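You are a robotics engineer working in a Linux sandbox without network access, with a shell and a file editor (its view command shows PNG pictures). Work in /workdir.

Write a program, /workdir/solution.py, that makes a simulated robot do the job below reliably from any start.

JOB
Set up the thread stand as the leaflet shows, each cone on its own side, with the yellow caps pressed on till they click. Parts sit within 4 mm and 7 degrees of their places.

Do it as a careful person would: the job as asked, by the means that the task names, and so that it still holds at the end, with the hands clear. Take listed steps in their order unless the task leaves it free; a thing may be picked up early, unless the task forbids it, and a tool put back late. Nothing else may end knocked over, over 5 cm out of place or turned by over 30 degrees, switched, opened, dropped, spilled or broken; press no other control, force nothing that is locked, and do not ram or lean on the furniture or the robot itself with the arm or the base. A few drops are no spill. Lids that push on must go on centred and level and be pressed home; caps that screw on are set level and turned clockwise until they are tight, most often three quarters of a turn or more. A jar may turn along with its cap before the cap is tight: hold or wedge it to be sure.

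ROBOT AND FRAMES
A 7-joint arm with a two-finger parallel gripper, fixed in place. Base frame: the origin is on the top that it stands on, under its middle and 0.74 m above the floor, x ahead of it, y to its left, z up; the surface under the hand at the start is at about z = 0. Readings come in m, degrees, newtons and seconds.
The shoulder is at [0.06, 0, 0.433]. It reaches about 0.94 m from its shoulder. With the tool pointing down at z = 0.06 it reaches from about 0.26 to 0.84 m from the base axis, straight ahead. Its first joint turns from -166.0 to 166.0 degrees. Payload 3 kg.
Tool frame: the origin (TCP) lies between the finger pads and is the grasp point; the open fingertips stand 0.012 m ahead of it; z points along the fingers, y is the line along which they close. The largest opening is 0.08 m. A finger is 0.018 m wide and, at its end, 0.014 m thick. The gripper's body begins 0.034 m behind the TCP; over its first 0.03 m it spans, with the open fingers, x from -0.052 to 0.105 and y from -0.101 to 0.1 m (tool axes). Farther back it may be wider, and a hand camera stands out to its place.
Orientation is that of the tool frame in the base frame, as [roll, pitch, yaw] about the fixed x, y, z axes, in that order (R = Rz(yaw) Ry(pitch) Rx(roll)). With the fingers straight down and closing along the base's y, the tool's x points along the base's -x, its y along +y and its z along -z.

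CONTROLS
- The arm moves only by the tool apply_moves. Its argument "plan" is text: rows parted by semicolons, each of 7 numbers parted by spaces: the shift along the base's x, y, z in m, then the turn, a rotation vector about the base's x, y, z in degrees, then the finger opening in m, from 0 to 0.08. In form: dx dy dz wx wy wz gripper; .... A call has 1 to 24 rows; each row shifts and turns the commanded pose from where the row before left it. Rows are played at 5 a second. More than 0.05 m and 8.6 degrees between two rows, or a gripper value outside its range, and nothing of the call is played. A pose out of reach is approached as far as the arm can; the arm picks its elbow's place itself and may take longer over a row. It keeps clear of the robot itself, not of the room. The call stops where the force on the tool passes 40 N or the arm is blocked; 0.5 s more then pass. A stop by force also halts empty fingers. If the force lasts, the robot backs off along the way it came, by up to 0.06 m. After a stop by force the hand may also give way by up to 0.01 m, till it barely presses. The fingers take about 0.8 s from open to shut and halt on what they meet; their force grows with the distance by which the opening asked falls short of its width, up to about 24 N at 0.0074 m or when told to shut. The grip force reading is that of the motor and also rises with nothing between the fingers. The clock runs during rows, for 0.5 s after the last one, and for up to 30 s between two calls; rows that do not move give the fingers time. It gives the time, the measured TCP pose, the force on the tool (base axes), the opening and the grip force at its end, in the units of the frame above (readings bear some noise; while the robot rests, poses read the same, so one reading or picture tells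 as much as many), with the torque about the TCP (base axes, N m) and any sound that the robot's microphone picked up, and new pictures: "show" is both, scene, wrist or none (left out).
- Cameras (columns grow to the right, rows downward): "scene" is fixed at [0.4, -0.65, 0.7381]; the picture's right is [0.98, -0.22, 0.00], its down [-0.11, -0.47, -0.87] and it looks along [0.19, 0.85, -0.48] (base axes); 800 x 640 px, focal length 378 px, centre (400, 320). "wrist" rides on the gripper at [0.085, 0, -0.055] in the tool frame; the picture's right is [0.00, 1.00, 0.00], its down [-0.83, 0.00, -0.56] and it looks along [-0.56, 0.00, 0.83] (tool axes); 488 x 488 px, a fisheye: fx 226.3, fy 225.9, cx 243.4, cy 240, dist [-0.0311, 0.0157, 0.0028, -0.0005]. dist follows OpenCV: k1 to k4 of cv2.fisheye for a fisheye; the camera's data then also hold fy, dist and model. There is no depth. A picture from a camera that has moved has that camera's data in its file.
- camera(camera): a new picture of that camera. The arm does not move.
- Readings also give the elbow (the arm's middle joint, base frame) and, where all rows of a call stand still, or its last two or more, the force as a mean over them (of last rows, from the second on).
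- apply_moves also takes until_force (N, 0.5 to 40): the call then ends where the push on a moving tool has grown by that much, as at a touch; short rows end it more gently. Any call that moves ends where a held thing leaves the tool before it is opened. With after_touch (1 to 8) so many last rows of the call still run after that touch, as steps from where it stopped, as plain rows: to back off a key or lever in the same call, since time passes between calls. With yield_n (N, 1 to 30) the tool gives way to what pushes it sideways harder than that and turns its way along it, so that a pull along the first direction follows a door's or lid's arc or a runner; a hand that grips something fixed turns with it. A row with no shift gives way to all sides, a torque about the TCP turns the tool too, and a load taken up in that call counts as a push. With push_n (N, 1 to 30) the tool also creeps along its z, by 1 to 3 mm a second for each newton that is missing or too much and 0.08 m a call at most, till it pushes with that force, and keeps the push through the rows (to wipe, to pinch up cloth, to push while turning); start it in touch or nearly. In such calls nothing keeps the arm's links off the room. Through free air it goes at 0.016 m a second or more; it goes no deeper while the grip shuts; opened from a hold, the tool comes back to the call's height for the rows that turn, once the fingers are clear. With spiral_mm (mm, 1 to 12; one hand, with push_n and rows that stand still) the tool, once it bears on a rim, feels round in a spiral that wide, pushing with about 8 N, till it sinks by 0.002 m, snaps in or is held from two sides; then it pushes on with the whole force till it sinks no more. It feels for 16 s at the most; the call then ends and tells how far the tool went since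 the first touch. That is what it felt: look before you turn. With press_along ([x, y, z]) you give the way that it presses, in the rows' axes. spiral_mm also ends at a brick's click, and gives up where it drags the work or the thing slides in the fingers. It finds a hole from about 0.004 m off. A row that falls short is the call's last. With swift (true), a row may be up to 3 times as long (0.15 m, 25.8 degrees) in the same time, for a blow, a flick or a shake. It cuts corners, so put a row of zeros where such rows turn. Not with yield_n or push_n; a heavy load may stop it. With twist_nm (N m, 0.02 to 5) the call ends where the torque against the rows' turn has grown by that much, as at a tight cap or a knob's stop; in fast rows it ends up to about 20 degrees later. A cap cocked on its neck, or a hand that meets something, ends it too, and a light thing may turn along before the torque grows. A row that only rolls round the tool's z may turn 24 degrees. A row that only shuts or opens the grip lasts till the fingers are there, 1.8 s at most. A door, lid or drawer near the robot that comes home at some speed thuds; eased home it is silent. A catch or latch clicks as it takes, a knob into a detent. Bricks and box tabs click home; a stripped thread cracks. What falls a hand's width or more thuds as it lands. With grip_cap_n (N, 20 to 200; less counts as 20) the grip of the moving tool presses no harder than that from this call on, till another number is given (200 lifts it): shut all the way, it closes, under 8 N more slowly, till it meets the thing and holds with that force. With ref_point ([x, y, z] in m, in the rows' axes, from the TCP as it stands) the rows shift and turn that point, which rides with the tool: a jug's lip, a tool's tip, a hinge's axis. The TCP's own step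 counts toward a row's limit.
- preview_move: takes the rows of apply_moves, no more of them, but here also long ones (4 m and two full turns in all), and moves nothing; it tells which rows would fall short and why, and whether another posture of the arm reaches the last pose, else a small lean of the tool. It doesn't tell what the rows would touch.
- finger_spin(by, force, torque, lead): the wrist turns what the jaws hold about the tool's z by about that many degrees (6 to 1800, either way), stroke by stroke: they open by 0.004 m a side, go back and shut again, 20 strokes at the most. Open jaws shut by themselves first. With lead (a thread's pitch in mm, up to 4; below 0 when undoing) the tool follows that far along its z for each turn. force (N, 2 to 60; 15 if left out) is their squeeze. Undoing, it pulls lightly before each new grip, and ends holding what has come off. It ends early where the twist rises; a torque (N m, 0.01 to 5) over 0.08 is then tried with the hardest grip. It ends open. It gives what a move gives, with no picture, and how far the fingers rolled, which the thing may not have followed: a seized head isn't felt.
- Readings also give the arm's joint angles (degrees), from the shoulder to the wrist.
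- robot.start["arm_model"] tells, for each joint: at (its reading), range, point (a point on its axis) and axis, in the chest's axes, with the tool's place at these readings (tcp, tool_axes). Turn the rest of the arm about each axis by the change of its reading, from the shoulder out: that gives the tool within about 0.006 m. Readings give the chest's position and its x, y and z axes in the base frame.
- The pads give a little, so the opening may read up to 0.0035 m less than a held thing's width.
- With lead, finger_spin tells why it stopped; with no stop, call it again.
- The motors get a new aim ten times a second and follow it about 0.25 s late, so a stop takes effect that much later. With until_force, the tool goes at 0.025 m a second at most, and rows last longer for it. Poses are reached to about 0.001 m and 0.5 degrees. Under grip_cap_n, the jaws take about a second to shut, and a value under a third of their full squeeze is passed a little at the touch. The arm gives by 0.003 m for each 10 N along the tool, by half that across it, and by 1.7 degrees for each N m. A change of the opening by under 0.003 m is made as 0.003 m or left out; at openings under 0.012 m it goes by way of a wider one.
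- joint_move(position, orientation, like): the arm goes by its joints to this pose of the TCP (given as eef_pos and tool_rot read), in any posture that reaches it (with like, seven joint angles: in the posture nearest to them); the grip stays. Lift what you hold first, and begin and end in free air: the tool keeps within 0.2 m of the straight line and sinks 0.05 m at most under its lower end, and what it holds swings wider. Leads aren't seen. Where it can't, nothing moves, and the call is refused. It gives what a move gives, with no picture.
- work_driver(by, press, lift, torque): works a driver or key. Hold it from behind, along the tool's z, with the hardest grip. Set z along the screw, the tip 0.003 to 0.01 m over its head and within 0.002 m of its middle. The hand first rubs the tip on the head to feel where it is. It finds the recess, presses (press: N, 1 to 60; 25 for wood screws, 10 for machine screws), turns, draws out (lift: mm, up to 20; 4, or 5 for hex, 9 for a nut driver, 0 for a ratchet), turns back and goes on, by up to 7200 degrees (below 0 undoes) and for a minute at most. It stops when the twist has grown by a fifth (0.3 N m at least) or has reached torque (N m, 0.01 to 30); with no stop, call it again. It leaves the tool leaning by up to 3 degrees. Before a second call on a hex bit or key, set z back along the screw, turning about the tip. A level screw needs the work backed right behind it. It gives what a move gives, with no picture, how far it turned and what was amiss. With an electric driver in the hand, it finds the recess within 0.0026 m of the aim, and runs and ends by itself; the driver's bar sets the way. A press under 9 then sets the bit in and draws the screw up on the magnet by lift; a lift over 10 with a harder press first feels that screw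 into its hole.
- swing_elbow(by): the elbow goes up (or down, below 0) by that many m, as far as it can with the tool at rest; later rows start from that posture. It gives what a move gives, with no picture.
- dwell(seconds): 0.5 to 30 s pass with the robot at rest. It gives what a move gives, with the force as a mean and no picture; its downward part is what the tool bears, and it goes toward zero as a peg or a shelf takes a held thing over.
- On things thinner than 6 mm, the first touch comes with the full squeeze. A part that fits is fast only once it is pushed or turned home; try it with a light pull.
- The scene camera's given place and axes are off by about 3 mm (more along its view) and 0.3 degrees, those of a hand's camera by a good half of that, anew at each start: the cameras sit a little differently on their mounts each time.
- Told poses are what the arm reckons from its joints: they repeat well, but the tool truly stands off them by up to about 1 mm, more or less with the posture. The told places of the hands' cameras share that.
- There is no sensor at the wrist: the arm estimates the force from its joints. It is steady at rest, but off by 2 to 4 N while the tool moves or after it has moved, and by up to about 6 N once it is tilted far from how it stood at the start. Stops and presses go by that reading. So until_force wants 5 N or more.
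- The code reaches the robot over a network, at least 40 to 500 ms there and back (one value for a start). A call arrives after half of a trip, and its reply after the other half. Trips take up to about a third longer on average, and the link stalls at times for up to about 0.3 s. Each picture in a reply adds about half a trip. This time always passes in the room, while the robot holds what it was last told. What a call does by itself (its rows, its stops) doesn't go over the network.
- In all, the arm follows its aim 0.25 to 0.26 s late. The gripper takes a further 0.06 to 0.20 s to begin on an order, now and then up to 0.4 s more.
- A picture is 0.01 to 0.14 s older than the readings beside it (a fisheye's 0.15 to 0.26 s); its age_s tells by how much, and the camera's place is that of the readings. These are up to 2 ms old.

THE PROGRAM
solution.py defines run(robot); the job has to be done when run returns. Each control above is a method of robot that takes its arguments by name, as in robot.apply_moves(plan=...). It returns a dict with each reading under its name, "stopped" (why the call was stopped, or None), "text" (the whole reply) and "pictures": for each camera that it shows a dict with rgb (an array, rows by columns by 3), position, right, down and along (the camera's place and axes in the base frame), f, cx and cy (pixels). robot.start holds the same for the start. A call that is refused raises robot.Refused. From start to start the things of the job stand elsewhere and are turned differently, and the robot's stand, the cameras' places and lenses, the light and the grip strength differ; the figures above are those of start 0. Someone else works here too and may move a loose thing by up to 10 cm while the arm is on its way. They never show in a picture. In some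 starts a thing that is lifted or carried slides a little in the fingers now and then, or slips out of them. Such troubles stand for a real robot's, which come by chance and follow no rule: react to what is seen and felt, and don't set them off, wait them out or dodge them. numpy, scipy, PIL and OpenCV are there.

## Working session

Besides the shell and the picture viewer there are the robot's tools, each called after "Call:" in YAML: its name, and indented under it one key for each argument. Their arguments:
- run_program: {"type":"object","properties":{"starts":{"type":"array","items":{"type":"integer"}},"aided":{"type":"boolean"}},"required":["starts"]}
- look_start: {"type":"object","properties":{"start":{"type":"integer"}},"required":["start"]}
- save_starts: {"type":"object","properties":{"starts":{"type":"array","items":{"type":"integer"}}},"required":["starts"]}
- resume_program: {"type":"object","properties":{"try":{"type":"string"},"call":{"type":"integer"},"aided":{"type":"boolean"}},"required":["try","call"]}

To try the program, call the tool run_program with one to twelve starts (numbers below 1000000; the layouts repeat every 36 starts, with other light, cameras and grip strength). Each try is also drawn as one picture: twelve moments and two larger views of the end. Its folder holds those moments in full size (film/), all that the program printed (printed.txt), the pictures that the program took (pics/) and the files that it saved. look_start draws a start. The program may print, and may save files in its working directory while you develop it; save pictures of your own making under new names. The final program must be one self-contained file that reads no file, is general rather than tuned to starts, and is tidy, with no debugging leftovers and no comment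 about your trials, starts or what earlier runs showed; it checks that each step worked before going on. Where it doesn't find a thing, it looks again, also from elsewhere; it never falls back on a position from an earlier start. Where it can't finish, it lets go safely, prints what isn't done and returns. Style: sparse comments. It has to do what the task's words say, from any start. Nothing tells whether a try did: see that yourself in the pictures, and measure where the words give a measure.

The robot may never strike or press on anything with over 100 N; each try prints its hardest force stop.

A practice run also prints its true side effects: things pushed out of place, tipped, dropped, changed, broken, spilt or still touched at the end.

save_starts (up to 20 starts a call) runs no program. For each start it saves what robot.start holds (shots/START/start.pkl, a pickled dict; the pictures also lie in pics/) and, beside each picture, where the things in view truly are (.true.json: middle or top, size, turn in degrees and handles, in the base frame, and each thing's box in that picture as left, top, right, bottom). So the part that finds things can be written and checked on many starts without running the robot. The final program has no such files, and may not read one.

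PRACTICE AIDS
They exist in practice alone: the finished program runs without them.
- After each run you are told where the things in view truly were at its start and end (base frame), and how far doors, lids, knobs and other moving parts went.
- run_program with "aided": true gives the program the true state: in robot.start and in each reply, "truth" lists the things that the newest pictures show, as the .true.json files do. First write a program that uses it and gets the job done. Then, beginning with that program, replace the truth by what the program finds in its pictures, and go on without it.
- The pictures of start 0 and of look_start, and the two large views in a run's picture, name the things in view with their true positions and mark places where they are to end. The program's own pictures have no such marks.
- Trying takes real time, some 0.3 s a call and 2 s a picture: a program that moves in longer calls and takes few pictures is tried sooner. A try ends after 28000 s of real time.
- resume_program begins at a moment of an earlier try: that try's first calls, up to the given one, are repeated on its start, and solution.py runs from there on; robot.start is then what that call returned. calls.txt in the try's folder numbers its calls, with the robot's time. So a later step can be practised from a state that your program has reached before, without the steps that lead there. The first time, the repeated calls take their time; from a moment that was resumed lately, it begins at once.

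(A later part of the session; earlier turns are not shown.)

```bash
cd /workdir; cat src/d_motion.py src/e_scene.py
```

```text
# ---------------------------------------------------------------- moving

CAMERA = np.array([0.085, 0.0, -0.055])
SWIVELS = (0, 30, -30, 60, -60)


class Trouble(Exception):
    """A step went wrong, and the scene needs a new look."""


def tool_axes(yaw, tilt):
    return rot(2, yaw) @ rot(1, tilt) @ DOWN


def way_out(R):
    """The direction in which an empty hand leaves a grasp."""
    return unit(UP - R[..., 2])


def best_postures(p, R, points, near):
    """The best posture for each pose, and its cost."""
    n = len(SWIVELS)
    seeds = np.concatenate([seed_postures(p, R, swivel) for swivel in SWIVELS])
    q, reached = inverse(np.tile(p, (n, 1)), np.tile(R, (n, 1, 1)), seeds)
    cost = np.where(reached, posture_cost(q, points), np.inf) + norm(q - near) / 600
    best = cost.reshape(n, -1).argmin(0) * len(p) + np.arange(len(p))
    return q[best], cost[best]


def rate_strokes(p, R, strokes, gap, boxes, points, near):
    """Costs of straight strokes from poses with the given gaps, and the postures at their far ends."""
    for part in (0.3, 0.6, 1.0):
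        gap = np.minimum(gap, hand_clearance(p + part * strokes, R, boxes, points))
    cost, postures = np.full(len(p), np.inf), np.zeros((len(p), 7))
    free = np.nonzero(gap > 0.002)[0]
    if len(free):
        low, low_cost = best_postures(p[free], R[free], points, near)
        postures[free], reached = inverse(p[free] + strokes[free], R[free], low)
        high_cost = np.where(reached, posture_cost(postures[free], points), np.inf)
        cost[free] = low_cost + high_cost / 2 + 5 * np.maximum(1 - gap[free] / 0.02, 0) ** 2
    return cost, postures


def carrying_clearance(p, R, opening, load, points):
    gap = hand_clearance(p, R, hand_boxes(opening), points)
    if load:
        gap = np.minimum(gap, hand_clearance(p + R @ load.p, R @ load.R, load.shape.box[None], points))
    return gap


def route(start, goal, opening, load, points, margin=0.03):
    """Postures by which the arm and its load get to the goal clear of the points, or None."""
    def gaps(q):
        p, R = forward(q)[:2]
        return np.minimum(carrying_clearance(p, R, opening, load, points), np.minimum(*arm_clearance(q, points)) + 0.01), p

    end_gaps, ends = gaps(np.array([start, goal]))

    def clear(a, b):
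        gap, p = gaps(a + span(0, 1, 2 / max(abs(b - a).max(), 2))[:, None] * (b - a))
        aside = norm((p[:, None] - ends) * [1, 1, 0])
        return (gap > np.minimum((np.minimum(end_gaps - 0.004, 0.7 * end_gaps) + 4 * margin * aside).min(1), margin)).all()

    def raised(q):
        p, R = forward(q)[:2]
        out = (p - SHOULDER) * [1, 1, 0]
        inward = unit(out) * np.clip((0.47 - norm(out)) / 0.2, -1, 1)
        shifts = np.array([rise * (UP + pull * inward) for rise in (0.04, 0.08, 0.14, 0.22, 0.3) for pull in (0, 0.6)])
        found, reached = inverse(p + shifts, np.tile(R, (len(shifts), 1, 1)), np.tile(q, (len(shifts), 1)))
        return [(norm(shift), [via]) for shift, via in zip(shifts[reached], found[reached])]

    def detours(q):
        near = np.clip(q + scatter.normal(0, 25, (60, 7)), LIMITS[:, 0] + 10, LIMITS[:, 1] - 10)
        gap, p = gaps(near)
        return sorted(near[(gap > 0.08) & (p[:, 2] < 0.5)], key=lambda via: norm(via - q))[:5]

    scatter = np.random.default_rng(0)
    if clear(start, goal):
        return [goal]
    ups, downs = ([(0, [])] + [(cost, via) for cost, via in raised(q) if clear(q, via[0])] for q in (start, goal))
    pairs = sorted(((a + b, up, down) for a, up in ups for b, down in downs), key=lambda pair: pair[0])
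    for _, up, down in pairs[1:]:
        if clear((up + [start])[0], (down + [goal])[0]):
            return up + down + [goal]
    for _, up, down in pairs[::4] + pairs[-1:]:
        a, b = (up + [start])[0], (down + [goal])[0]
        for via in [via[0] for _, via in raised((a + b) / 2)[1::2]] + detours((a + b) / 2):
            if clear(a, via) and clear(via, b):
                return up + [via] + down + [goal]
    return route(start, goal, opening, load, points, margin / 2) if margin > 0.01 else None


class Arm:
    def __init__(self, robot):
        self.robot, self.opening, self.clicks = robot, 0.08, 0
        self.read(robot.start)
        self.aim = self.p, self.R

    def read(self, reply):
        self.p = np.array(reply["eef_pos"], float)
        self.R = Rotation.from_euler("xyz", reply["tool_rot"], degrees=True).as_matrix()
        self.q = np.array(reply["joint angles"], float)
        self.width, self.force = reply["grip_width"], np.array(reply["ft_force"], float)
        self.clicks += any(word in reply.get("text", "") for word in ("snap", "click"))
        self.slipped = "left the tool" in str(reply.get("stopped"))
        dev.reply(reply)  # dev
        return not reply.get("stopped")

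    def slide(self, p, R=None, step=0.03, **options):
        """Move the tool straight to a pose; tells whether it got there."""
        R = self.aim[1] if R is None else R
        shift, swing = p - self.aim[0], np.degrees(turn_between(self.aim[1], R))
        rows = int(np.clip(np.ceil(max(norm(shift) / step, norm(swing) / 6)), 1, 24))
        row = " ".join(f"{v:.6f}" for v in np.r_[shift / rows, swing / rows, self.opening])
        arrived = self.read(self.robot.apply_moves(plan="; ".join([row] * rows), **options))
        self.aim = (p, R) if arrived else (self.p, self.R)
        return arrived

    def shift(self, by, **options):
        return self.slide(self.aim[0] + by, **options)

    def relax(self):
        """Stop pushing."""
        self.slide(self.p)

    def grip(self, opening):
        self.opening = min(opening, 0.08)
        self.shift(np.zeros(3))

    def joint_move(self, q):
        """Tells whether the arm got to the posture; None if it refused."""
        p, R = forward(q)[:2]
        angles = Rotation.from_matrix(R).as_euler("xyz", degrees=True)
        try:
            reply = self.robot.joint_move(position=p.tolist(), orientation=angles.tolist(), like=q.tolist())
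        except self.robot.Refused:
            dev.log("REFUSED", np.round(self.q), np.round(q), sys.exc_info()[1])  # dev
            return None
        arrived = self.read(reply)
        self.aim = (p, R) if arrived else (self.p, self.R)
        return arrived

    def swing(self, start, goal):
        """Move by the joints, in pieces so short that the arm takes no way of its own."""
        p, R = forward(np.linspace(start, goal, 21))[:2]
        plain = norm(p - np.linspace(p[0], p[-1], 21)).max() < 0.15 and p[:, 2].min() > p[[0, -1], 2].min() - 0.035
        arrived = self.joint_move(goal) if plain else None
        if arrived is None and abs(goal - start).max() > 20:
            self.swing(start, (start + goal) / 2)
            self.swing((start + goal) / 2, goal)
        elif not (self.slide(p[-1], R[-1], until_force=15) if arrived is None else arrived):
            raise Trouble("the part slipped out" if self.slipped else "the arm was stopped on its way")

    def picture(self):
        reply = self.robot.apply_moves(plan=f"0 0 0 0 0 0 {self.opening:.6f}", show="wrist")
        self.read(reply)
        return reply["pictures"]["wrist"]


# ---------------------------------------------------------------- what is where

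COUNTS = {"spindle tray": 1, "cone tray": 1, "foot": 1, "leaflet": 1, "red cone": 1, "blue cone": 1,
          "holder": 2, "cap": 2, "guide": 1, "spindle": 2, "mast": 1}
FLOORS = {"spindle tray": 0.004, "cone tray": 0.004, "foot": 0.01}
RODS = {"spindle": ROUND_SLEEVES, "mast": SQUARE_SLEEVE[None]}
CREDIBLE = {"leaflet": 0.5, "spindle tray": 0.35, "cone tray": 0.3, "foot": 0.4, "spindle": 0.18, "mast": 0.22}
RESTING_LEANS = {"red cone": (0, 95, 180), "blue cone": (0, 95, 180), "holder": (0, 90, 137, 180), "cap": (0, 90, 180),
                 "guide": (0, 167, -90), "spindle": (90,), "mast": (90,)}
PROPPED_LEANS = {"red cone": (15, 80, 110), "blue cone": (15, 80, 110), "holder": (15, 35, 160), "cap": (25, 155),
                 "guide": (12, -12, 180), "spindle": (70, 82, 98, 110), "mast": (70, 82, 98, 110)}


def credible(kind):
    return CREDIBLE.get(kind, 0.42)


def all_yaws(kind):
    return np.arange(0, SHAPES[kind].symmetry or 1, 10)


def best_first(found):
    return sorted(found, key=lambda f: -f[0])


def in_sleeves(kind, tray):
    """Poses of rods that would stand in the tray's sleeves."""
    return [Thing(kind, tray.at(MM * s * [1, 1, 0]) + FLOORS[tray.kind] * UP, tray.R, 0.012) for s in RODS[kind]]


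def rods_in_sleeves(kind, tray, views, others):
    """These poses fitted to the views, with their agreements."""
    rods = in_sleeves(kind, tray)
    for rod in rods:
        fit(rod, views, others, spread(1, 1, 0, 1, 1), 2.5, pivot=rod.at(rod.pivot * UP))
    return [(agreement(rod, views, others)[0], rod) for rod in rods]


def hole_down(cap, views):
    """The cap's pose, turned over if the views show its hole at the other end."""
    votes = 0.0
    for pose, sign in ((cap, -1), (cap.turned_over(), 1)):
        for view in views:
            facing = pose.R[:, 2] @ unit(pose.p - view.origin)
            hole, ring = (view.project(pose.at(disc(radius) @ [EX, EY])) for radius in (0.002, 0.0085))
            if facing > 0.2 and view.shows(ring).all():
                light = view.features[2]
                darker = np.median(sample(light, ring)) - np.percentile(sample(light, hole), 25)
                votes += sign * facing * sample(view.member(YELLOW), ring).mean() ** 2 * (min(darker, 0.7) - 0.3)
    dev.log("   hole votes", round(votes, 2))  # dev
    return cap.turned_over() if votes > 0.03 else cap


class Scene:
    """The things that are known, and as ghosts those that weren't seen again where they had been."""

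    def __init__(self):
        self.things, self.ghosts, self.held = [], [], None

    def all(self, kind):
        return [t for t in self.things if t.kind == kind]

    def missing(self):
        return [kind for kind, count in COUNTS.items() if len(self.all(kind)) + (kind == self.held) < count]

    def others(self, *these):
        return [t for t in self.things if t not in these]

    def points(self, *without):
        return np.concatenate([STAND] + [t.at(t.shape.points) for t in self.others(*without) + self.ghosts])

    def support(self, p):
        """The tray or foot under a point, if any, and the height of the floor there."""
        for t in self.things:
            if t.kind in FLOORS and (abs((p - t.p) @ t.R) < t.shape.box[1])[:2].all():
                return t, t.p[2] + FLOORS[t.kind]
        return None, 0.0

    def resting(self, kind, place, R):
        thing = Thing(kind, place - R @ SHAPES[kind].centre, R)
        thing.p[2] = 0 if thing.big else thing.p[2] + self.support(place)[1] - thing.lowest
        return thing

    def can_rest(self, thing, propped):
        """Whether the thing stays out of the floors and touches one, with something under it if it needs a prop."""
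        corners = thing.at(thing.shape.corners)
        height = min(p[2] - self.support(p)[1] for p in corners[np.argsort(corners[:, 2])[::4]])
        if not propped:
            return abs(height) < 0.005
        points, own = self.points(), thing.at(thing.shape.points)
        points = points[(points[:, 2] > 0.006) & (norm(points - thing.middle) < thing.shape.radius + 0.01)]
        return height > -0.005 and norm(points[:, None] - own).min(initial=1) < 0.011

    def free_spots(self, *without):
        """The roomiest places on the trays and on the table between them and the robot."""
        floors = [t for t in self.things if t.kind in FLOORS]
        hull = cv2.convexHull(np.vstack([SHOULDER] + [t.at(t.shape.corners) for t in floors])[:, :2].astype(np.float32))
        points, rated = self.points(*without), []
        for x, y in grid(span(0, 0.8, 0.04), span(-0.8, 0.8, 0.04)):
            if cv2.pointPolygonTest(hull, (x, y), True) > 0.04:
                base, floor = self.support(np.array([x, y, 0]))
                room = norm(points[points[:, 2] > floor + 0.001, :2] - [x, y]).min()
                if room > 0.05 and (base is None or base.kind != "foot"):
                    rated.append((min(room, 0.1) + 0.02 * bool(base) - abs(np.hypot(x, y) - 0.53) / 5, [x, y, floor]))
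        return np.array([spot for _, spot in best_first(rated)[:10]]).reshape(-1, 3)

    def add(self, thing):
        if not thing.big and thing.base is None:
            thing.base = self.support(thing.middle)[0]
        self.things.append(thing)
        self.ghosts = [t for t in self.ghosts if t.kind in self.missing()]

    def lose(self, thing):
        self.things.remove(thing)
        self.ghosts.append(thing)

    def move(self, thing, pose, riders=False):
        """Give the thing a new pose; what is fitted to it goes along, and with riders all that rests on it."""
        for rider in self.things:
            if rider.base is thing and (riders or rider.fitted):
                moved = rider.within(thing.p, thing.R).out_of(pose.p, pose.R)
                rider.p, rider.R = moved.p, moved.R
        thing.p, thing.R = pose.p, pose.R

    def refined(self, thing, views, reach=4.0):
        """The thing's pose fitted to the views within the freedom that it has, and its agreement."""
        trial, others = thing.copy(), self.others(thing)
        turns = 3 if thing.shape.symmetry or thing.lean > 8 else 0
        if thing.pivot is None:
            fit(trial, views, others, spread(4, 4, rz=turns), reach, pivot=trial.middle)
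        else:
            fit(trial, views, others, spread(0.8, 0.8, 0.3, 1.5, 1.5, turns), reach, pivot=trial.at(thing.pivot * UP))
        return agreement(trial, views, others)[0], trial

    def in_view(self, thing, views, share):
        near = [v for v in views if norm(thing.middle - v.origin) < 0.55 + thing.shape.radius]
        return agreement(thing, near, self.things)[1] > share

    def shows(self, thing, view):
        """Whether the view shows the thing well, and where it is known to be."""
        if not self.in_view(thing, [view], 0.4):
            return False
        score, pose = self.refined(thing, [view])
        return score > credible(thing.kind) and norm(pose.middle - thing.middle) < 0.008

    def follow(self, thing, views, share=0.3, margin=0.0):
        """Update a thing's pose from the views; tells whether it is there, or None if they can't show that."""
        if not self.in_view(thing, views, share):
            return None
        score, pose = self.refined(thing, views)
        dev.found("follow", pose, score, "" if score > credible(thing.kind) + margin else "DOUBT")  # dev
        if score < credible(thing.kind) + margin:
            return False
        if thing.kind == "foot" or not thing.big or self.in_view(thing, views, 0.7):
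            self.move(thing, pose)
        return True

    def loose_near(self, point, radius):
        return [t for kind in COUNTS for t in self.all(kind)
                if not t.fitted and norm((t.middle - point)[:2]) < radius + t.shape.radius]

    def relocate(self, thing, views):
        """Update a tray, the foot or the leaflet, searching around if it has been moved."""
        if self.follow(thing, views, 0.4, 0.08) is False:
            others = [t for t in self.others(thing) if t.base is not thing]
            score, pose = settle(thing, views, others, 0.114, 0.006, np.arange(-45, 46, 7.5), keep=3)[0]
            dev.found("  search", pose, score)  # dev
            if score > max(self.refined(thing, views)[0] + 0.1, credible(thing.kind) + 0.05):
                self.move(thing, pose, riders=True)

    def recheck(self, views, point):
        """Update the loose things round a point; those that aren't plainly in their places count as missing again."""
        for thing in self.loose_near(point, 0.17):
            if thing.big:
                self.relocate(thing, views)
            elif self.follow(thing, views, 0.45, 0.08 if thing.kind == "guide" else 0.15) is False:
                self.lose(thing)

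    def upright(self, kind, place, views):
        thing = self.resting(kind, place, np.eye(3))
        radius = 0.006 if kind in RODS else max(0.015, thing.shape.radius * 0.55)
        score, pose = settle(thing, views, self.things, radius, radius / 6, all_yaws(kind), keep=3)[0]
        if kind == "spindle tray" and score > credible(kind):
            pose = max((pose, Thing(kind, pose.p, rot(2, 180) @ pose.R)),
                       key=lambda tray: sum(f[0] for rod in RODS for f in rods_in_sleeves(rod, tray, views, self.things)))
        return score, pose

    def fallen(self, kind, place, direction, views):
        """The way of lying about near a place that explains the most edges, and its agreement."""
        found = [(-np.inf, 0.0, self.resting(kind, place, np.eye(3)))]
        for lean in RESTING_LEANS[kind] + PROPPED_LEANS[kind]:
            thing = self.resting(kind, place, rot(0, lean))
            radius = max(0.018, thing.shape.radius * 0.55)
            if kind in RODS:
                step, yaws = 0.003, direction + 90 + grid((0, 180), span(-9, 9, 3)).sum(1)
            else:
                step, yaws = radius / 6, np.arange(0, thing.shape.symmetry or (360 if lean % 180 else 1), 15)
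            for _, flat in settle(thing, views, self.things, radius, step, yaws, keep=2):
                free = flat.copy()
                fit(free, views, self.things, spread(5, 5, 5, 7, 7, 5), 4, pivot=free.middle, rounds=3)
                for pose, propped in ((flat, lean in PROPPED_LEANS[kind]), (free, True)):
                    if self.can_rest(pose, propped) and not self.overlaps(pose):
                        score, _, edges = agreement(pose, views, self.things)
                        score -= 0.05 * propped
                        found.append(((score - 0.8 * credible(kind)) * edges, score, pose))
        return best_first(found)[0][1:]

    def candidates(self, kind, views, near, radius):
        """Poses for a thing of the kind with their agreements: upright ones, or any within the radius of a place."""
        ghosts = [self.refined(t, views) for t in self.ghosts if t.kind == kind and self.in_view(t, views, 0.3)]
        found = [(score + 0.04, pose) for score, pose in ghosts]
        any_pose = near is not None and kind in RESTING_LEANS
        for foot in self.all("foot") if kind == "leaflet" else []:
            for facing in rot(2, all_yaws(kind)):
                found += settle(Thing(kind, foot.p + facing @ (0.3 * EY), facing), views, self.things, 0.08, 0.01)
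        if kind in RODS:
            found += [f for tray in self.all("spindle tray") for f in rods_in_sleeves(kind, tray, views, self.things)]
            if not any_pose:
                return found
            standing = settle(self.resting(kind, near, np.eye(3)), views, self.things, 0.111, 0.003, all_yaws(kind)[::3])
            place = standing[0][1].middle
            if all(norm((place - rod.middle)[:2]) > 0.015 for _, rod in found):
                found.append(self.upright(kind, place, views))
        size, tried = SHAPES[kind].radius, []
        for view in views:
            patches = [(place, direction) for place, direction in blobs(kind, view, self.things)
                       if not any_pose or norm(place - near) < radius
                       and amid_table(place[:2] + disc(size + 0.015), views, self.things)]
            for place, direction in patches[:4]:
                if all(norm(place - other) > max(0.008, size / 5) for other in tried):
                    tried.append(place)
                    found.append(self.fallen(kind, place, direction, views) if any_pose else self.upright(kind, place, views))
        return found

    def overlaps(self, thing):
        if thing.big:
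            return any(t.big and norm((t.middle - thing.middle)[:2]) < 0.15 for t in self.things)
        return any(t.contains(thing.at(thing.shape.core)).mean() > 0.12 for t in self.things)

    def discover(self, views, near=None, radius=np.inf):
        """Look for the missing things in the views; returns those that were found."""
        new = []
        for kind in self.missing():
            for score, thing in best_first(self.candidates(kind, views, near, radius)):
                if kind == "cap" and near is not None:
                    thing = hole_down(thing, views)
                needed = 0.33 if kind in RODS and thing.pivot is None else credible(kind)
                take = score > needed and kind in self.missing() and not self.overlaps(thing)
                if take and kind in FLOORS:
                    take = amid_table(thing.at(1.13 * thing.shape.solids[0].edges[:, :3])[:, :2], views, self.things, 0.55)
                dev.found("discover", thing, score, take)  # dev
                if take:
                    self.add(thing)
                    new.append(thing)
        return new


def pose_in_hand(load, view, others, expected):
    """The held part's pose in the tool frame, after any slide or swing between the pads, and its agreement."""
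    p, R = view.tool_p, view.tool_R
    is_rod = load.kind in RODS
    view.carried = []

    def fitted(pose):
        axes = np.column_stack([np.cross(R[:, 1], pose.R[:, 2]), R[:, 1], pose.R[:, 2]])
        along, swing = (0.3, 0.2) if is_rod else (1.5, 1.0 if load.kind == "guide" else 0.4)
        fit(pose, [view], others, spread(0.15, 0.7, along, 0.3, swing, 0.7 * bool(load.shape.symmetry)), 3, axes, p)
        return agreement(pose, [view], others)[0], pose

    score, best = fitted(load.out_of(p, R))
    dev.found("held", best, score)  # dev
    if not is_rod:
        slides, trials = np.arange(-0.02, 0.0121, 0.0005), []
        for pitch in span(-24, 24, 3) if load.kind == "guide" or score < expected - 0.2 else (0,):
            trial = load.out_of(p, R @ rot(1, pitch))
            scores = sweep(trial, [view], others, slides[:, None] * UP, 0.001, UP) - 3 * abs(slides) - abs(pitch) / 200
            trial.p += slides[scores.argmax()] * UP
            trials.append((scores.max(), trial))
        other, slid = best_first([fitted(trial) for _, trial in best_first(trials)[:3]])[0]
        if other > score + 0.07:
            dev.found("  slid", slid, other)  # dev
            score, best = other, slid
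    view.carried = [best]
    return best.within(p, R), score
```

```bash
cd /workdir; cat src/f_plan.py
```

```text
# ---------------------------------------------------------------- planning

class Hold:
    """A way to grip a part, in mm in its own frame: the point between the pads, the width there,
    the hand's yaws and range of tilts that suit it, and the height that the fingertips must stay above.
    A makeshift hold only serves to move the part to a better place."""

    def __init__(self, point, width, cost=0, yaws=range(0, 360, 15), tilts=(0, 180), above=-np.inf, makeshift=False):
        self.point, self.width, self.above = MM * np.array(point), MM * width, MM * above
        self.cost, self.yaws, self.tilts, self.makeshift = cost, np.array(yaws), tilts, makeshift


def makeshifts(heights, width, **options):
    return [Hold((0, 0, z), width, 3, makeshift=True, **options) for z in heights]


class Fitting:
    """How a part is fitted, in mm: its seat's height over the table, how far above the seat it meets the socket
    or rod that takes it, and from how far above that the camera sees both."""

    def __init__(self, seat, depth, hover, *holds):
        self.seat, self.depth, self.hover, self.holds = MM * seat, MM * depth, MM * hover, holds


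SQUARE = (0, 90, 180, 270)
CONE_FITTING = Fitting(38, 97, 65, Hold((0, 0, 66), 42), Hold((0, 0, 16), 50, 4), *makeshifts((2,), 52))
FITTINGS = {
    "spindle": Fitting(10, 18, 45, Hold((0, 0, 100), 12), Hold((0, 0, 72), 12, 1.5), *makeshifts((4, 25, 50, 111), 12)),
    "holder": Fitting(28, 107, 65, Hold((0, 0, 20), 24, above=12), Hold((0, 0, 5), 56, 3)),
    "red cone": CONE_FITTING,
    "blue cone": CONE_FITTING,
    "cap": Fitting(123, 12, 35, Hold((0, 0, 10), 26, tilts=(0, 45)), *makeshifts((-6, 10, 23), 26)),
    "mast": Fitting(10, 26, 45, Hold((0, 0, 146), 12, 0, SQUARE), Hold((0, 0, 105), 12, 1.5, SQUARE),
                    *makeshifts((4, 25, 50, 78, 125), 12, yaws=SQUARE), *makeshifts((168,), 8, yaws=SQUARE)),
    "guide": Fitting(165, 18, 35, Hold((0, -2, 10), 24, 0, (0, 180), (0, 0)), Hold((0, 0, 10), 20, 1, SQUARE, above=7.5),
                     Hold((0, -3, 6), 26, 0, (0, 180), (120, 180), makeshift=True)),
}
END_HOLDS = {"spindle": (Hold((0, 0, 119), 8, above=117), Hold((0, 0, -2), 12)),
             "mast": (Hold((0, 0, 166), 8, 0, SQUARE, above=162), Hold((0, 0, -2), 12, 0, SQUARE))}
SITES = {"left": ROUND_SOCKETS[0], "right": ROUND_SOCKETS[1], "back": SQUARE_SOCKET}
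APPROACH = 0.11
DRAG = 0.045
FINGERTIPS = np.array([0, 0, 0.012])
SPARE_OPENINGS = ((0.024, 0), (0.011, 3), (0.006, 6))

Grasp = namedtuple("Grasp", "cost posture part hold tilt opening number", defaults=[None] * 6)
Placing = namedtuple("Placing", "cost posture pose", defaults=[None] * 2)
Press = namedtuple("Press", "cost posture p stroke", defaults=[None] * 3)


def seat_on(foot, kind, site):
    seat = Thing(kind, MM * SITES[site] * [1, 1, 0] + FITTINGS[kind].seat * UP, np.eye(3)).out_of(foot.p, foot.R)
    seat.base, seat.pivot = foot, 0.022 - FITTINGS[kind].seat
    return seat


def grasp_poses(scene, part, hold, tilt, opening):
    """Tool poses that grip the part with that tilt against its axis, and how far the floor lifts them off it."""
    tips = box_corners(hand_boxes(opening)[6::2] * [0.9, 1, 1]).T
    local = tool_axes(hold.yaws, tilt)
    along = np.maximum(hold.above - hold.point[2] - (local[:, 2] @ tips).min(1), 0)
    p, R = part.at(hold.point + along[:, None] * UP), part.R @ local
    floor = scene.support(part.at(hold.point))[1]
    rise = np.maximum(floor + 0.0015 - p[:, 2] - (R[:, 2] @ tips).min(1), 0)
    return p + rise[:, None] * UP, R, rise


def centred(load, hold):
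    """A part's pose in the tool frame once the pads have squared and centred it."""
    axis = load.R[:, 2]
    R = turn(np.cross(axis, unit(axis * [1, 0, 1]))) @ load.R
    if load.shape.symmetry:
        R = R @ rot(2, wrap(heading(R[1]), 90))
    return Thing(load.kind, load.at(hold.point) * [1, 0, 1] - R @ hold.point, R)


def shortfall(load):
    """How far above its seat a part has to be let go, as the rod through it would meet the palm."""
    if load.kind in RODS:
        return 0.0
    lengths = span(0, FITTINGS[load.kind].depth, 0.001)
    tips, margin = load.at(lengths[:, None] * UP)[:, None], [0.007, 0.007, 0.004]
    hits = ((tips > HAND_BOXES[:, 0] - margin) & (tips < HAND_BOXES[:, 1] + margin)).all(2).any(1)
    return lengths[-1] - lengths[hits].min(initial=lengths[-1])


def plan_fit(load, width, seat, points, near):
    """The cheapest way to bring a part that is held like this down to its seat."""
    fitting, short = FITTINGS[load.kind], shortfall(load)
    turns = seat.R @ rot(2, np.arange(0, 360, load.shape.symmetry or 15))
    R = turns @ load.R.T
    p = seat.p + short * UP - R @ load.p
    boxes = hand_boxes(min(width + 0.018, 0.08))
    strokes = np.tile((fitting.depth - short + fitting.hover) * UP, (len(p), 1))
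    cost, postures = rate_strokes(p, R, strokes, hand_clearance(p, R, boxes, points) + 0.003, boxes, points, near)
    return Placing(cost.min(), postures[cost.argmin()], Thing(load.kind, seat.p, turns[cost.argmin()]))


def plan_rest(load, width, spots, points, near):
    """The cheapest way to set a held part down on one of the spots, as upright as the hand allows."""
    if not len(spots):
        return Placing(np.inf)
    boxes = hand_boxes(min(width + 0.018, 0.08))
    options = grid(np.arange(len(spots)), np.arange(0, 360, 30))
    places, raised = spots[options[:, 0]], points[points[:, 2] > 0.005]
    upright = np.degrees(np.arctan2(load.R[0, 2], -load.R[2, 2]))
    for lean in sorted(range(-144, 145, 8), key=abs):
        R = tool_axes(options[:, 1], upright + lean)
        lowest = min((load.at(load.shape.corners) @ R[0, 2]).min(), (box_corners(boxes[6:]) @ R[0, 2]).min() - 0.001)
        if abs(wrap(upright + lean)) > 92 or (box_corners(boxes[:6]) @ R[0, 2]).min() < lowest + 0.006:
            continue
        p = places - (R @ load.middle) * [1, 1, 0] - lowest * UP
        gap = np.minimum(hand_clearance(p, R, boxes[:6], points), hand_clearance(p, R, boxes[6:], raised, -np.inf))
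        cost, postures = rate_strokes(p, R, np.tile(0.07 * UP, (len(p), 1)), gap - 0.004, boxes, points, near)
        cost += options[:, 0] / 5
        if np.isfinite(cost.min()):
            best = cost.argmin()
            askew = abs(lean) / 6 + 3 * (abs(lean) > 50) + 10 * (abs(lean) > 115)
            return Placing(cost[best] + askew, postures[best], load.out_of(p[best], R[best]))
    return Placing(np.inf)


def plan_pick(scene, part, holds, for_fitting, sequel, near, failed):
    """The cheapest grasp of a part, unlike the tool orientations that have failed; sequel rates what follows it."""
    points = scene.points(part, part.base if part.base and part.base.kind in RODS else None)
    own = part.at(part.shape.points)
    options = [(hold.cost + extra + (abs(tilt) + abs(part.lean - abs(tilt))) / 40, hold, tilt, min(hold.width + spare, 0.08))
               for hold in holds for tilt in span(-180, 180, 15) for spare, extra in SPARE_OPENINGS
               if hold.tilts[0] <= abs(tilt) <= hold.tilts[1] and not (for_fitting and (hold.makeshift or abs(tilt) > 90))]
    best, rated = Grasp(np.inf), 0
    for least, hold, tilt, opening in sorted(options, key=lambda option: option[0]):
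        if best.cost < least + 1 or rated > (200 if for_fitting else 16):
            break
        p, R, rise = grasp_poses(scene, part, hold, tilt, opening)
        numbers = np.nonzero((rise < 0.011) & (R[:, 2, 2] < -0.42))[0]
        if not len(numbers):
            continue
        p, R, boxes = p[numbers], R[numbers], hand_boxes(opening)
        raised = points[points[:, 2] > scene.support(part.at(hold.point))[1] + 0.001]
        jaws = np.concatenate([boxes[6:], [boxes[6] * [1, 0, 1] + [[0, -opening / 2, 0], [0, opening / 2, 0]]]])
        gap = np.minimum(hand_clearance(p, R, boxes[:6], points), hand_clearance(p, R, jaws, raised, -np.inf) + 0.001)
        gap = np.minimum(gap, hand_clearance(p, R, boxes[:6], own) + 0.012)
        gap[hand_clearance(p, R, boxes, own, -np.inf) < 0.0005] = 0
        cost, postures = rate_strokes(p, R, APPROACH * way_out(R), gap, boxes, points, near)
        cost += least + (np.degrees(np.arccos(-R[:, 2, 2].clip(-1, 1))) - abs(part.lean - abs(tilt))) / 40
        cost += sum(3 * (norm(turn_between(other, R)) < 0.4) for other in failed)
        for i in np.argsort(cost)[:2 if part.kind == "guide" else 1]:
            if cost[i] < best.cost:
                rated += 1
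                total = cost[i] + sequel(part, part.within(p[i], R[i]), hold.width) / 2
                if total < best.cost:
                    best = Grasp(total, postures[i], part, hold, tilt, opening, numbers[i])
    return best


def plan_press(spots, stroke, points, near):
    """The cheapest way to set the shut fingertips on one of the spots and move them by the stroke."""
    options = grid(np.arange(len(spots)), np.arange(0, 360, 15), (-40, -20, 0, 20, 40))
    R, boxes = tool_axes(options[:, 1], options[:, 2]), hand_boxes(0)
    p = spots[options[:, 0]] - R @ FINGERTIPS + 0.009 * np.sin(np.radians(abs(options[:, 2:]))) * UP
    gap = np.minimum(*(hand_clearance(p + part * stroke, R, boxes[:6], points) for part in (0, 1)))
    gap = np.minimum(gap, hand_clearance(p, R, boxes[6:], points) + 0.003)
    cost, postures = rate_strokes(p, R, np.tile(0.06 * UP, (len(p), 1)), gap, boxes, points, near)
    cost += abs(options[:, 2]) / 10 + options[:, 0]
    return Press(cost.min(), postures[cost.argmin()], p[cost.argmin()], stroke)


def plan_drag(scene, part, near):
    """A way to press on top of a part and draw it towards the open."""
    points, own = scene.points(part), part.at(part.shape.points)
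    walls = points[(points[:, 2] > part.lowest + 0.003) & (norm(points - part.middle) < 0.3), :2]

    def room(shift):
        return norm(walls - (own + shift)[:, None, :2]).min(1, initial=0.08)

    def gain(shift):
        return room(shift).mean() + room(shift).min() - max(abs(norm((part.middle + shift)[:2]) - 0.55), 0.15) / 2

    tops = part.at(np.outer((0.5, 0.2, 0.8), part.shape.height * UP)) + UP
    tops[:, 2] -= [part.trace(top, -UP[None])[0][0] for top in tops]
    strokes = [s for s in rot(2, np.arange(0, 360, 20)) @ (DRAG * EX)
               if min(room(k * s).min() for k in span(0.2, 1, 0.2)) > min(room(0).min(), 0.006) - 0.001]
    for stroke in sorted(strokes, key=gain, reverse=True)[:4]:
        press = plan_press(tops[np.isfinite(tops[:, 2])], stroke, points, near)
        if np.isfinite(press.cost):
            return press
    return Press(np.inf)
```

```bash
cd /workdir; sed -n 1,300p src/g_job.py
```

```text
# ---------------------------------------------------------------- the job

LEAFLET_STEPS = [("spindle", "left"), ("spindle", "right"), ("holder", "left"), ("holder", "right"),
                 ("red cone", "left"), ("blue cone", "right"), ("cap", "left"), ("cap", "right"),
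                 ("mast", "back"), ("guide", "back")]
SWEEPS = (((-60, -20, 20, 60), 0.5), ((-80, -40, 0, 40, 80), 0.42), ((-70, -35, 0, 35, 70), 0.6))
SLIDE_ON = ("holder", "red cone", "blue cone")
TOUCH, GIVE = 8, 0.0012
TIP_LIMIT = 0.0093
# Offsets at which a part is tried on a rim, along and across the camera's line of sight.
PECKS = sorted(0.0026 * grid(range(-5, 6), range(-2, 3)) @ [[1, 0], [0.5, 0.866]], key=lambda v: norm(v * [1, 1.5]))[:19]


class Job:
    def __init__(self, robot):
        self.arm, self.scene = Arm(robot), Scene()
        self.mount = Mount(robot.start["pictures"]["wrist"], self.arm.p, self.arm.R)
        self.stacks = {site: [] for site in SITES}
        self.balance, self.load, self.hold = np.full(3, 100.0), None, None
        self.match, self.tries, self.drags, self.failed_grasps = 0.0, 0, 0, []

    @property
    def foot(self):
        return self.scene.all("foot")[0]

    def is_done(self, kind, site):
        return any(part.kind == kind for part in self.stacks[site])

    def carry(self, load):
        self.load, self.scene.held = load, load and load.kind

    # ------------------------------------------------------------ looking

    def look(self):
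        picture = self.arm.picture()
        view = View(picture, self.arm.p, self.arm.R, self.arm.width, self.mount, self.balance)
        view.carried = [self.load.out_of(self.arm.p, self.arm.R)] if self.load else []
        self.balance = self.balance * view.balance[1] / self.balance[1]
        dev.view(self, view, picture)  # dev
        return view

    def travel(self, goal):
        for _ in range(3):
            path = route(self.arm.q, goal, self.arm.width, self.load, self.scene.points())
            dev.log("travel" if path else "NO ROUTE", path and len(path), np.round(self.arm.q), np.round(goal))  # dev
            dev.sabotage(self, path)  # dev
            if path:
                for start, end in zip([self.arm.q] + path, path):
                    self.arm.swing(start, end)
                return
            self.make_room()
        raise Trouble("there is no free way for the arm")

    def make_room(self):
        """Move the hand straight towards the open space over the table."""
        arm, out = self.arm, (self.arm.p - SHOULDER) * [1, 1, 0]
        pull = unit(out) * np.clip(0.48 - norm(out), -0.1, 0.1)
        rise = np.clip(0.4 - arm.p[2], 0, 0.1) * UP
        for shift in (rise + pull, rise + pull / 3, rise / 3 + pull, rise / 3):
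            p = arm.p + span(0, 1, 0.1)[:, None] * shift
            gaps = carrying_clearance(p, np.tile(arm.R, (len(p), 1, 1)), arm.width, self.load, self.scene.points())
            if gaps.min() > min(gaps[0] - 0.002, 0.015):
                arm.shift(shift, until_force=15)
                return

    def look_at(self, point, distance, side=None):
        """Pictures of a point from a free place, towards that heading from it if one is given: one, or none."""
        sides = np.arange(0, 360, 30) if side is None else side + span(-30, 30, 15)
        options = grid(sides, (0, 50, -50, 180), (-15, 0, 20, 40), (1, 1.25, 1.6))
        back = rot(2, options[:, 0]) @ rot(1, 22) @ UP
        R = tool_axes(options[:, 0] + 180 + options[:, 1], options[:, 2])
        askew = norm(back + R @ rot(1, -20) @ UP)
        cost = 8 * askew ** 2 + abs(options[:, 2]) / 25 + 3 * (options[:, 3] - 1)
        cost += 0 if side is None else abs(options[:, 0] - side) / 30
        p, R, cost = (v[askew < 0.45] for v in (point - R @ CAMERA + back * distance * options[:, 3:], R, cost))
        points = self.scene.points()
        q, strain = best_postures(p, R, points, self.arm.q)
        cost += np.where(carrying_clearance(p, R, 0.08, self.load, points) > 0.04, strain, np.inf)
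        if np.isinf(cost.min()):
            return []
        self.travel(q[cost.argmin()])
        return [self.look()]

    def circle(self, point, distance):
        """Pictures of a point from three sides."""
        first = heading(self.arm.R[:, 0])
        way = 120 if self.arm.q[6] < -45 else -120
        return [view for side in (first, first - way, first + way) for view in self.look_at(point, distance, side)]

    def overview(self, bearings, radius):
        """Pictures of the table from high above."""
        views = []
        for bearing in sorted(bearings, reverse=bool(self.arm.q[0] > 0)):
            p = SHOULDER * [1, 1, 0] + rot(2, bearing) @ [radius, 0, 0.48]
            self.travel(best_postures(p[None], tool_axes(bearing, 0)[None], STAND, self.arm.q)[0][0])
            views.append(self.look())
        return views

    def survey(self):
        """Find all things; returns the views that it took."""
        self.arm.slide(np.r_[self.arm.p[:2], max(self.arm.p[2], 0.45)])
        views = []
        for bearings, radius in SWEEPS:
            sweep_views = self.overview(bearings, radius)
            self.balance = usual_green(sweep_views)
            for view in sweep_views:
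                view.rebalance(self.balance)
            self.scene.discover(sweep_views)
            views += sweep_views
            if "leaflet" in self.scene.missing():
                continue
            for floor in [t for t in self.scene.things if t.kind in FLOORS]:
                close = self.look_at(floor.p + 0.03 * UP, 0.3)
                self.scene.recheck(close, floor.p)
                if self.scene.follow(floor, close) is False:
                    self.scene.lose(floor)
                self.scene.discover(close)
                views += close
            if not self.scene.missing():
                break
        if {"leaflet", "foot"} & set(self.scene.missing()):
            raise Trouble("can't find the " + ", ".join(self.scene.missing()))
        return views

    def calibrate(self, views):
        """Find how the camera sits on its mount, with more pictures of the foot from all round."""
        bearing = heading(self.foot.p - SHOULDER)
        for side, distance in ((0, 0.2), (-90, 0.16), (180, 0.24), (90, 0.2)):
            close = self.look_at(self.foot.p, distance, bearing + side)
            self.scene.relocate(self.foot, close)
            views += close
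        sightings = []
        for thing in self.scene.things:
            if thing.kind not in ("leaflet", "spindle", "mast", "guide"):
                seen = [v for v in views if self.scene.shows(thing, v)]
                sightings += [(thing, seen)] if len(seen) > 1 else []
        if sightings:
            calibrate(self.mount, sightings, self.scene.things)
        for rod in self.scene.things:
            if rod.pivot is not None and rod.base is not None:
                upright = min(in_sleeves(rod.kind, rod.base), key=lambda other: norm(other.p - rod.p))
                self.scene.move(rod, upright)
        for thing, seen in sightings:  # dev
            dev.found("calibrated", thing, agreement(thing, seen, self.scene.things)[0], len(seen))  # dev
        dev.log("mount", np.round(self.mount.error * np.r_[[1000] * 3, [57.3] * 3], 2))  # dev

    def verify(self, found):
        """Look closely at things that have just been found, as they may lie otherwise or be something else."""
        for thing in found:
            place = thing.middle
            views = self.circle(place, 0.18)
            if views and thing in self.scene.things:
                self.scene.lose(thing)
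                self.scene.recheck(views, place)
                for cap in self.scene.discover(views, place, 0.15):
                    if cap.kind == "cap" and 45 < cap.lean < 135:
                        along = self.look_at(cap.middle + 0.09 * cap.R[:, 2], 0.16, heading(cap.R[:, 2]))
                        self.scene.move(cap, hole_down(cap, views + along))

    def search(self, kind, site):
        """Bring the scene up to date round the hand, and search the table if a part of that kind is missing."""
        place = self.arm.p * [1, 1, 0]
        views = self.circle(place, 0.32)
        self.scene.recheck(views, place)
        if kind in self.scene.missing() and norm(place - seat_on(self.foot, kind, site).p * [1, 1, 0]) < 0.12:
            if self.on_site(kind, site, views) and self.secure(kind, site, False):
                return
        before = [t.middle for t in self.scene.ghosts]
        found = self.scene.discover(views, place, 0.3)
        self.verify([t for t in found if not t.big and all(norm(t.middle - p) > 0.004 for p in before)])
        for bearings, radius in SWEEPS[1:]:
            if kind in self.scene.missing():
                self.verify([t for t in self.scene.discover(self.overview(bearings, radius), place) if not t.big])

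    def watch_load(self):
        """Look again, and find how the part lies in the fingers."""
        view = self.look()
        if self.arm.width < self.hold.width / 2:
            raise Trouble(f"the {self.load.kind} slipped out")
        self.load, self.match = pose_in_hand(self.load, view, self.scene.things, self.match)
        dev.log("load", np.round(self.load.p * 1000, 1), np.round(self.load.R[:, 2], 3), self.arm.width)  # dev
        return view

    def watch_stand(self, view):
        planned = self.foot.copy()
        seen = [self.scene.follow(t, [view]) for t in [self.foot] + [t for t in self.scene.things if t.fitted]]
        if seen[0] is False and seen.count(True) < 2 or seen.count(False) > seen.count(True) + 1 or has_moved(planned, self.foot):
            raise Trouble("the foot isn't where it was")

    # ------------------------------------------------------------ taking a part

    def fitting_plan(self, load, width, site, *without):
        points = self.scene.points(*without, *self.stacks[site][:1])
        return plan_fit(load, width, seat_on(self.foot, load.kind, site), points, self.arm.q)

    def choose(self, kind, site):
        """A grasp from which the part can be fitted, or else set down elsewhere. Parts by the foot go first."""
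        loose = [t for t in self.scene.all(kind) if not t.fitted]
        if not loose:
            raise Trouble(f"no {kind} is in sight")

        def fit_cost(part, load, width):
            return self.fitting_plan(load, width, site, part).cost

        def rest_cost(part, load, width):
            return plan_rest(load, width, self.scene.free_spots(part), self.scene.points(part), self.arm.q).cost

        in_the_way = [t for t in loose if norm((t.middle - self.foot.p)[:2]) < 0.13]
        for parts in filter(None, (in_the_way, loose)):
            for sequel in (fit_cost, rest_cost):
                grasps = [plan_pick(self.scene, t, FITTINGS[kind].holds, sequel is fit_cost, sequel, self.arm.q,
                                    self.failed_grasps) for t in parts]
                grasp = min(grasps, key=lambda g: g.cost)
                if np.isfinite(grasp.cost):
                    return grasp
        self.drag(loose[0])
        raise Trouble(f"the {kind} had to be drawn out")

    def touch(self, press):
        """Come down on a spot with the shut fingertips."""
        self.arm.grip(0)
        self.travel(press.posture)
        self.arm.slide(press.p + 0.012 * UP, until_force=TOUCH)
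        self.arm.slide(press.p - 0.006 * UP, step=0.001, until_force=TOUCH)

    def drag(self, part):
        press = plan_drag(self.scene, part, self.arm.q)
        if np.isinf(press.cost) or not self.drags:
            raise Trouble(f"the {part.kind} can't be reached where it is")
        self.drags -= 1
        dev.log("drag", part.kind, round(press.cost, 1), np.round(press.p, 3), np.round(press.stroke, 3))  # dev
        self.touch(press)
        dev.log("touched", np.round((self.arm.p - press.p) * 1000, 1), self.arm.force)  # dev
        self.arm.slide(self.arm.p - 0.002 * UP)
        self.arm.shift(press.stroke, step=0.004, until_force=25)
        dev.log("dragged", np.round((self.arm.p - press.p) * 1000, 1), self.arm.force)  # dev
        self.arm.shift(0.06 * UP)
        part.p = part.p + press.stroke
        self.scene.lose(part)

    def reach(self, grasp, wary):
        """Put the open fingers round a part, checking that it is where it was; if wary, its neighbours too."""
        arm, scene, part, hold = self.arm, self.scene, grasp.part, grasp.hold
        dev.log("pick", part.kind, "cost", round(grasp.cost, 2), "tilt", grasp.tilt, "hold", hold.point * 1000, grasp.opening, "lean", round(part.lean))  # dev
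        planned, views = part.copy(), []
        arm.grip(0.08)
        self.travel(grasp.posture)
        for distance in (0.045, 0):
            views.append(self.look())
            if scene.follow(part, views[-1:], 0.2) is False:
                scene.lose(part)
            if part not in scene.things or has_moved(planned, part):
                raise Trouble(f"the {part.kind} isn't where it was")
            for other in scene.loose_near(part.middle, 0.15) if distance else []:
                if other is not part and scene.follow(other, views, 0.55) is False and wary:
                    raise Trouble(f"the {other.kind} isn't where it was")
            scene.move(part, scene.refined(part, views, 2.5)[1])
            dev.found("aim", part, 0)  # dev
            p, R, _ = (v[grasp.number] for v in grasp_poses(scene, part, hold, grasp.tilt, grasp.opening))
            arm.opening = grasp.opening
            goal = p + distance * way_out(R)
            if not arm.slide(goal, R, until_force=TOUCH) and norm(arm.p - goal) > 0.003:
                self.failed_grasps.append(R)
                raise Trouble(f"the hand met something on its way to the {part.kind}")

    def feel_end(self, rod):
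        """Tell a fallen rod's tip from its foot by the width of one end; tells whether an end can be reached."""
        arm = self.arm
        grasp = plan_pick(self.scene, rod, END_HOLDS[rod.kind], False, lambda *_: 0, arm.q, self.failed_grasps)
        if np.isinf(grasp.cost):
            return False
        self.reach(grasp, False)
        arm.grip(0)
        width = arm.width
        dev.log("end", width, "expected", grasp.hold.width)  # dev
        arm.grip(grasp.opening)
        arm.shift(APPROACH * way_out(arm.R), until_force=15)
        if not 0.004 < width < 0.0135:
            self.scene.lose(rod)
            raise Trouble(f"the {rod.kind}'s end isn't where it seemed")
        if (width > TIP_LIMIT) != (grasp.hold.width > TIP_LIMIT):
            self.scene.move(rod, rod.turned_over())
        return True

    def pick(self, kind, site, wary):
        """Take up a part of that kind."""
        grasp, right_way_up = self.choose(kind, site), True
        if kind in RODS and grasp.part.pivot is None:
            right_way_up = self.feel_end(grasp.part)
            grasp = self.choose(kind, site)
        arm, scene, part, hold = self.arm, self.scene, grasp.part, grasp.hold
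        self.reach(grasp, wary)
        score, pose = scene.refined(part, [self.look()], 3)
        dev.found("between", pose, score)  # dev
        load = (pose if score > credible(part.kind) else part).within(arm.p, arm.R)
        arm.grip(0)
        dev.log("gripped", arm.width, "in tool", np.round(load.p * 1000, 1))  # dev
        if not -0.005 < arm.width - hold.width < 0.0015:
```

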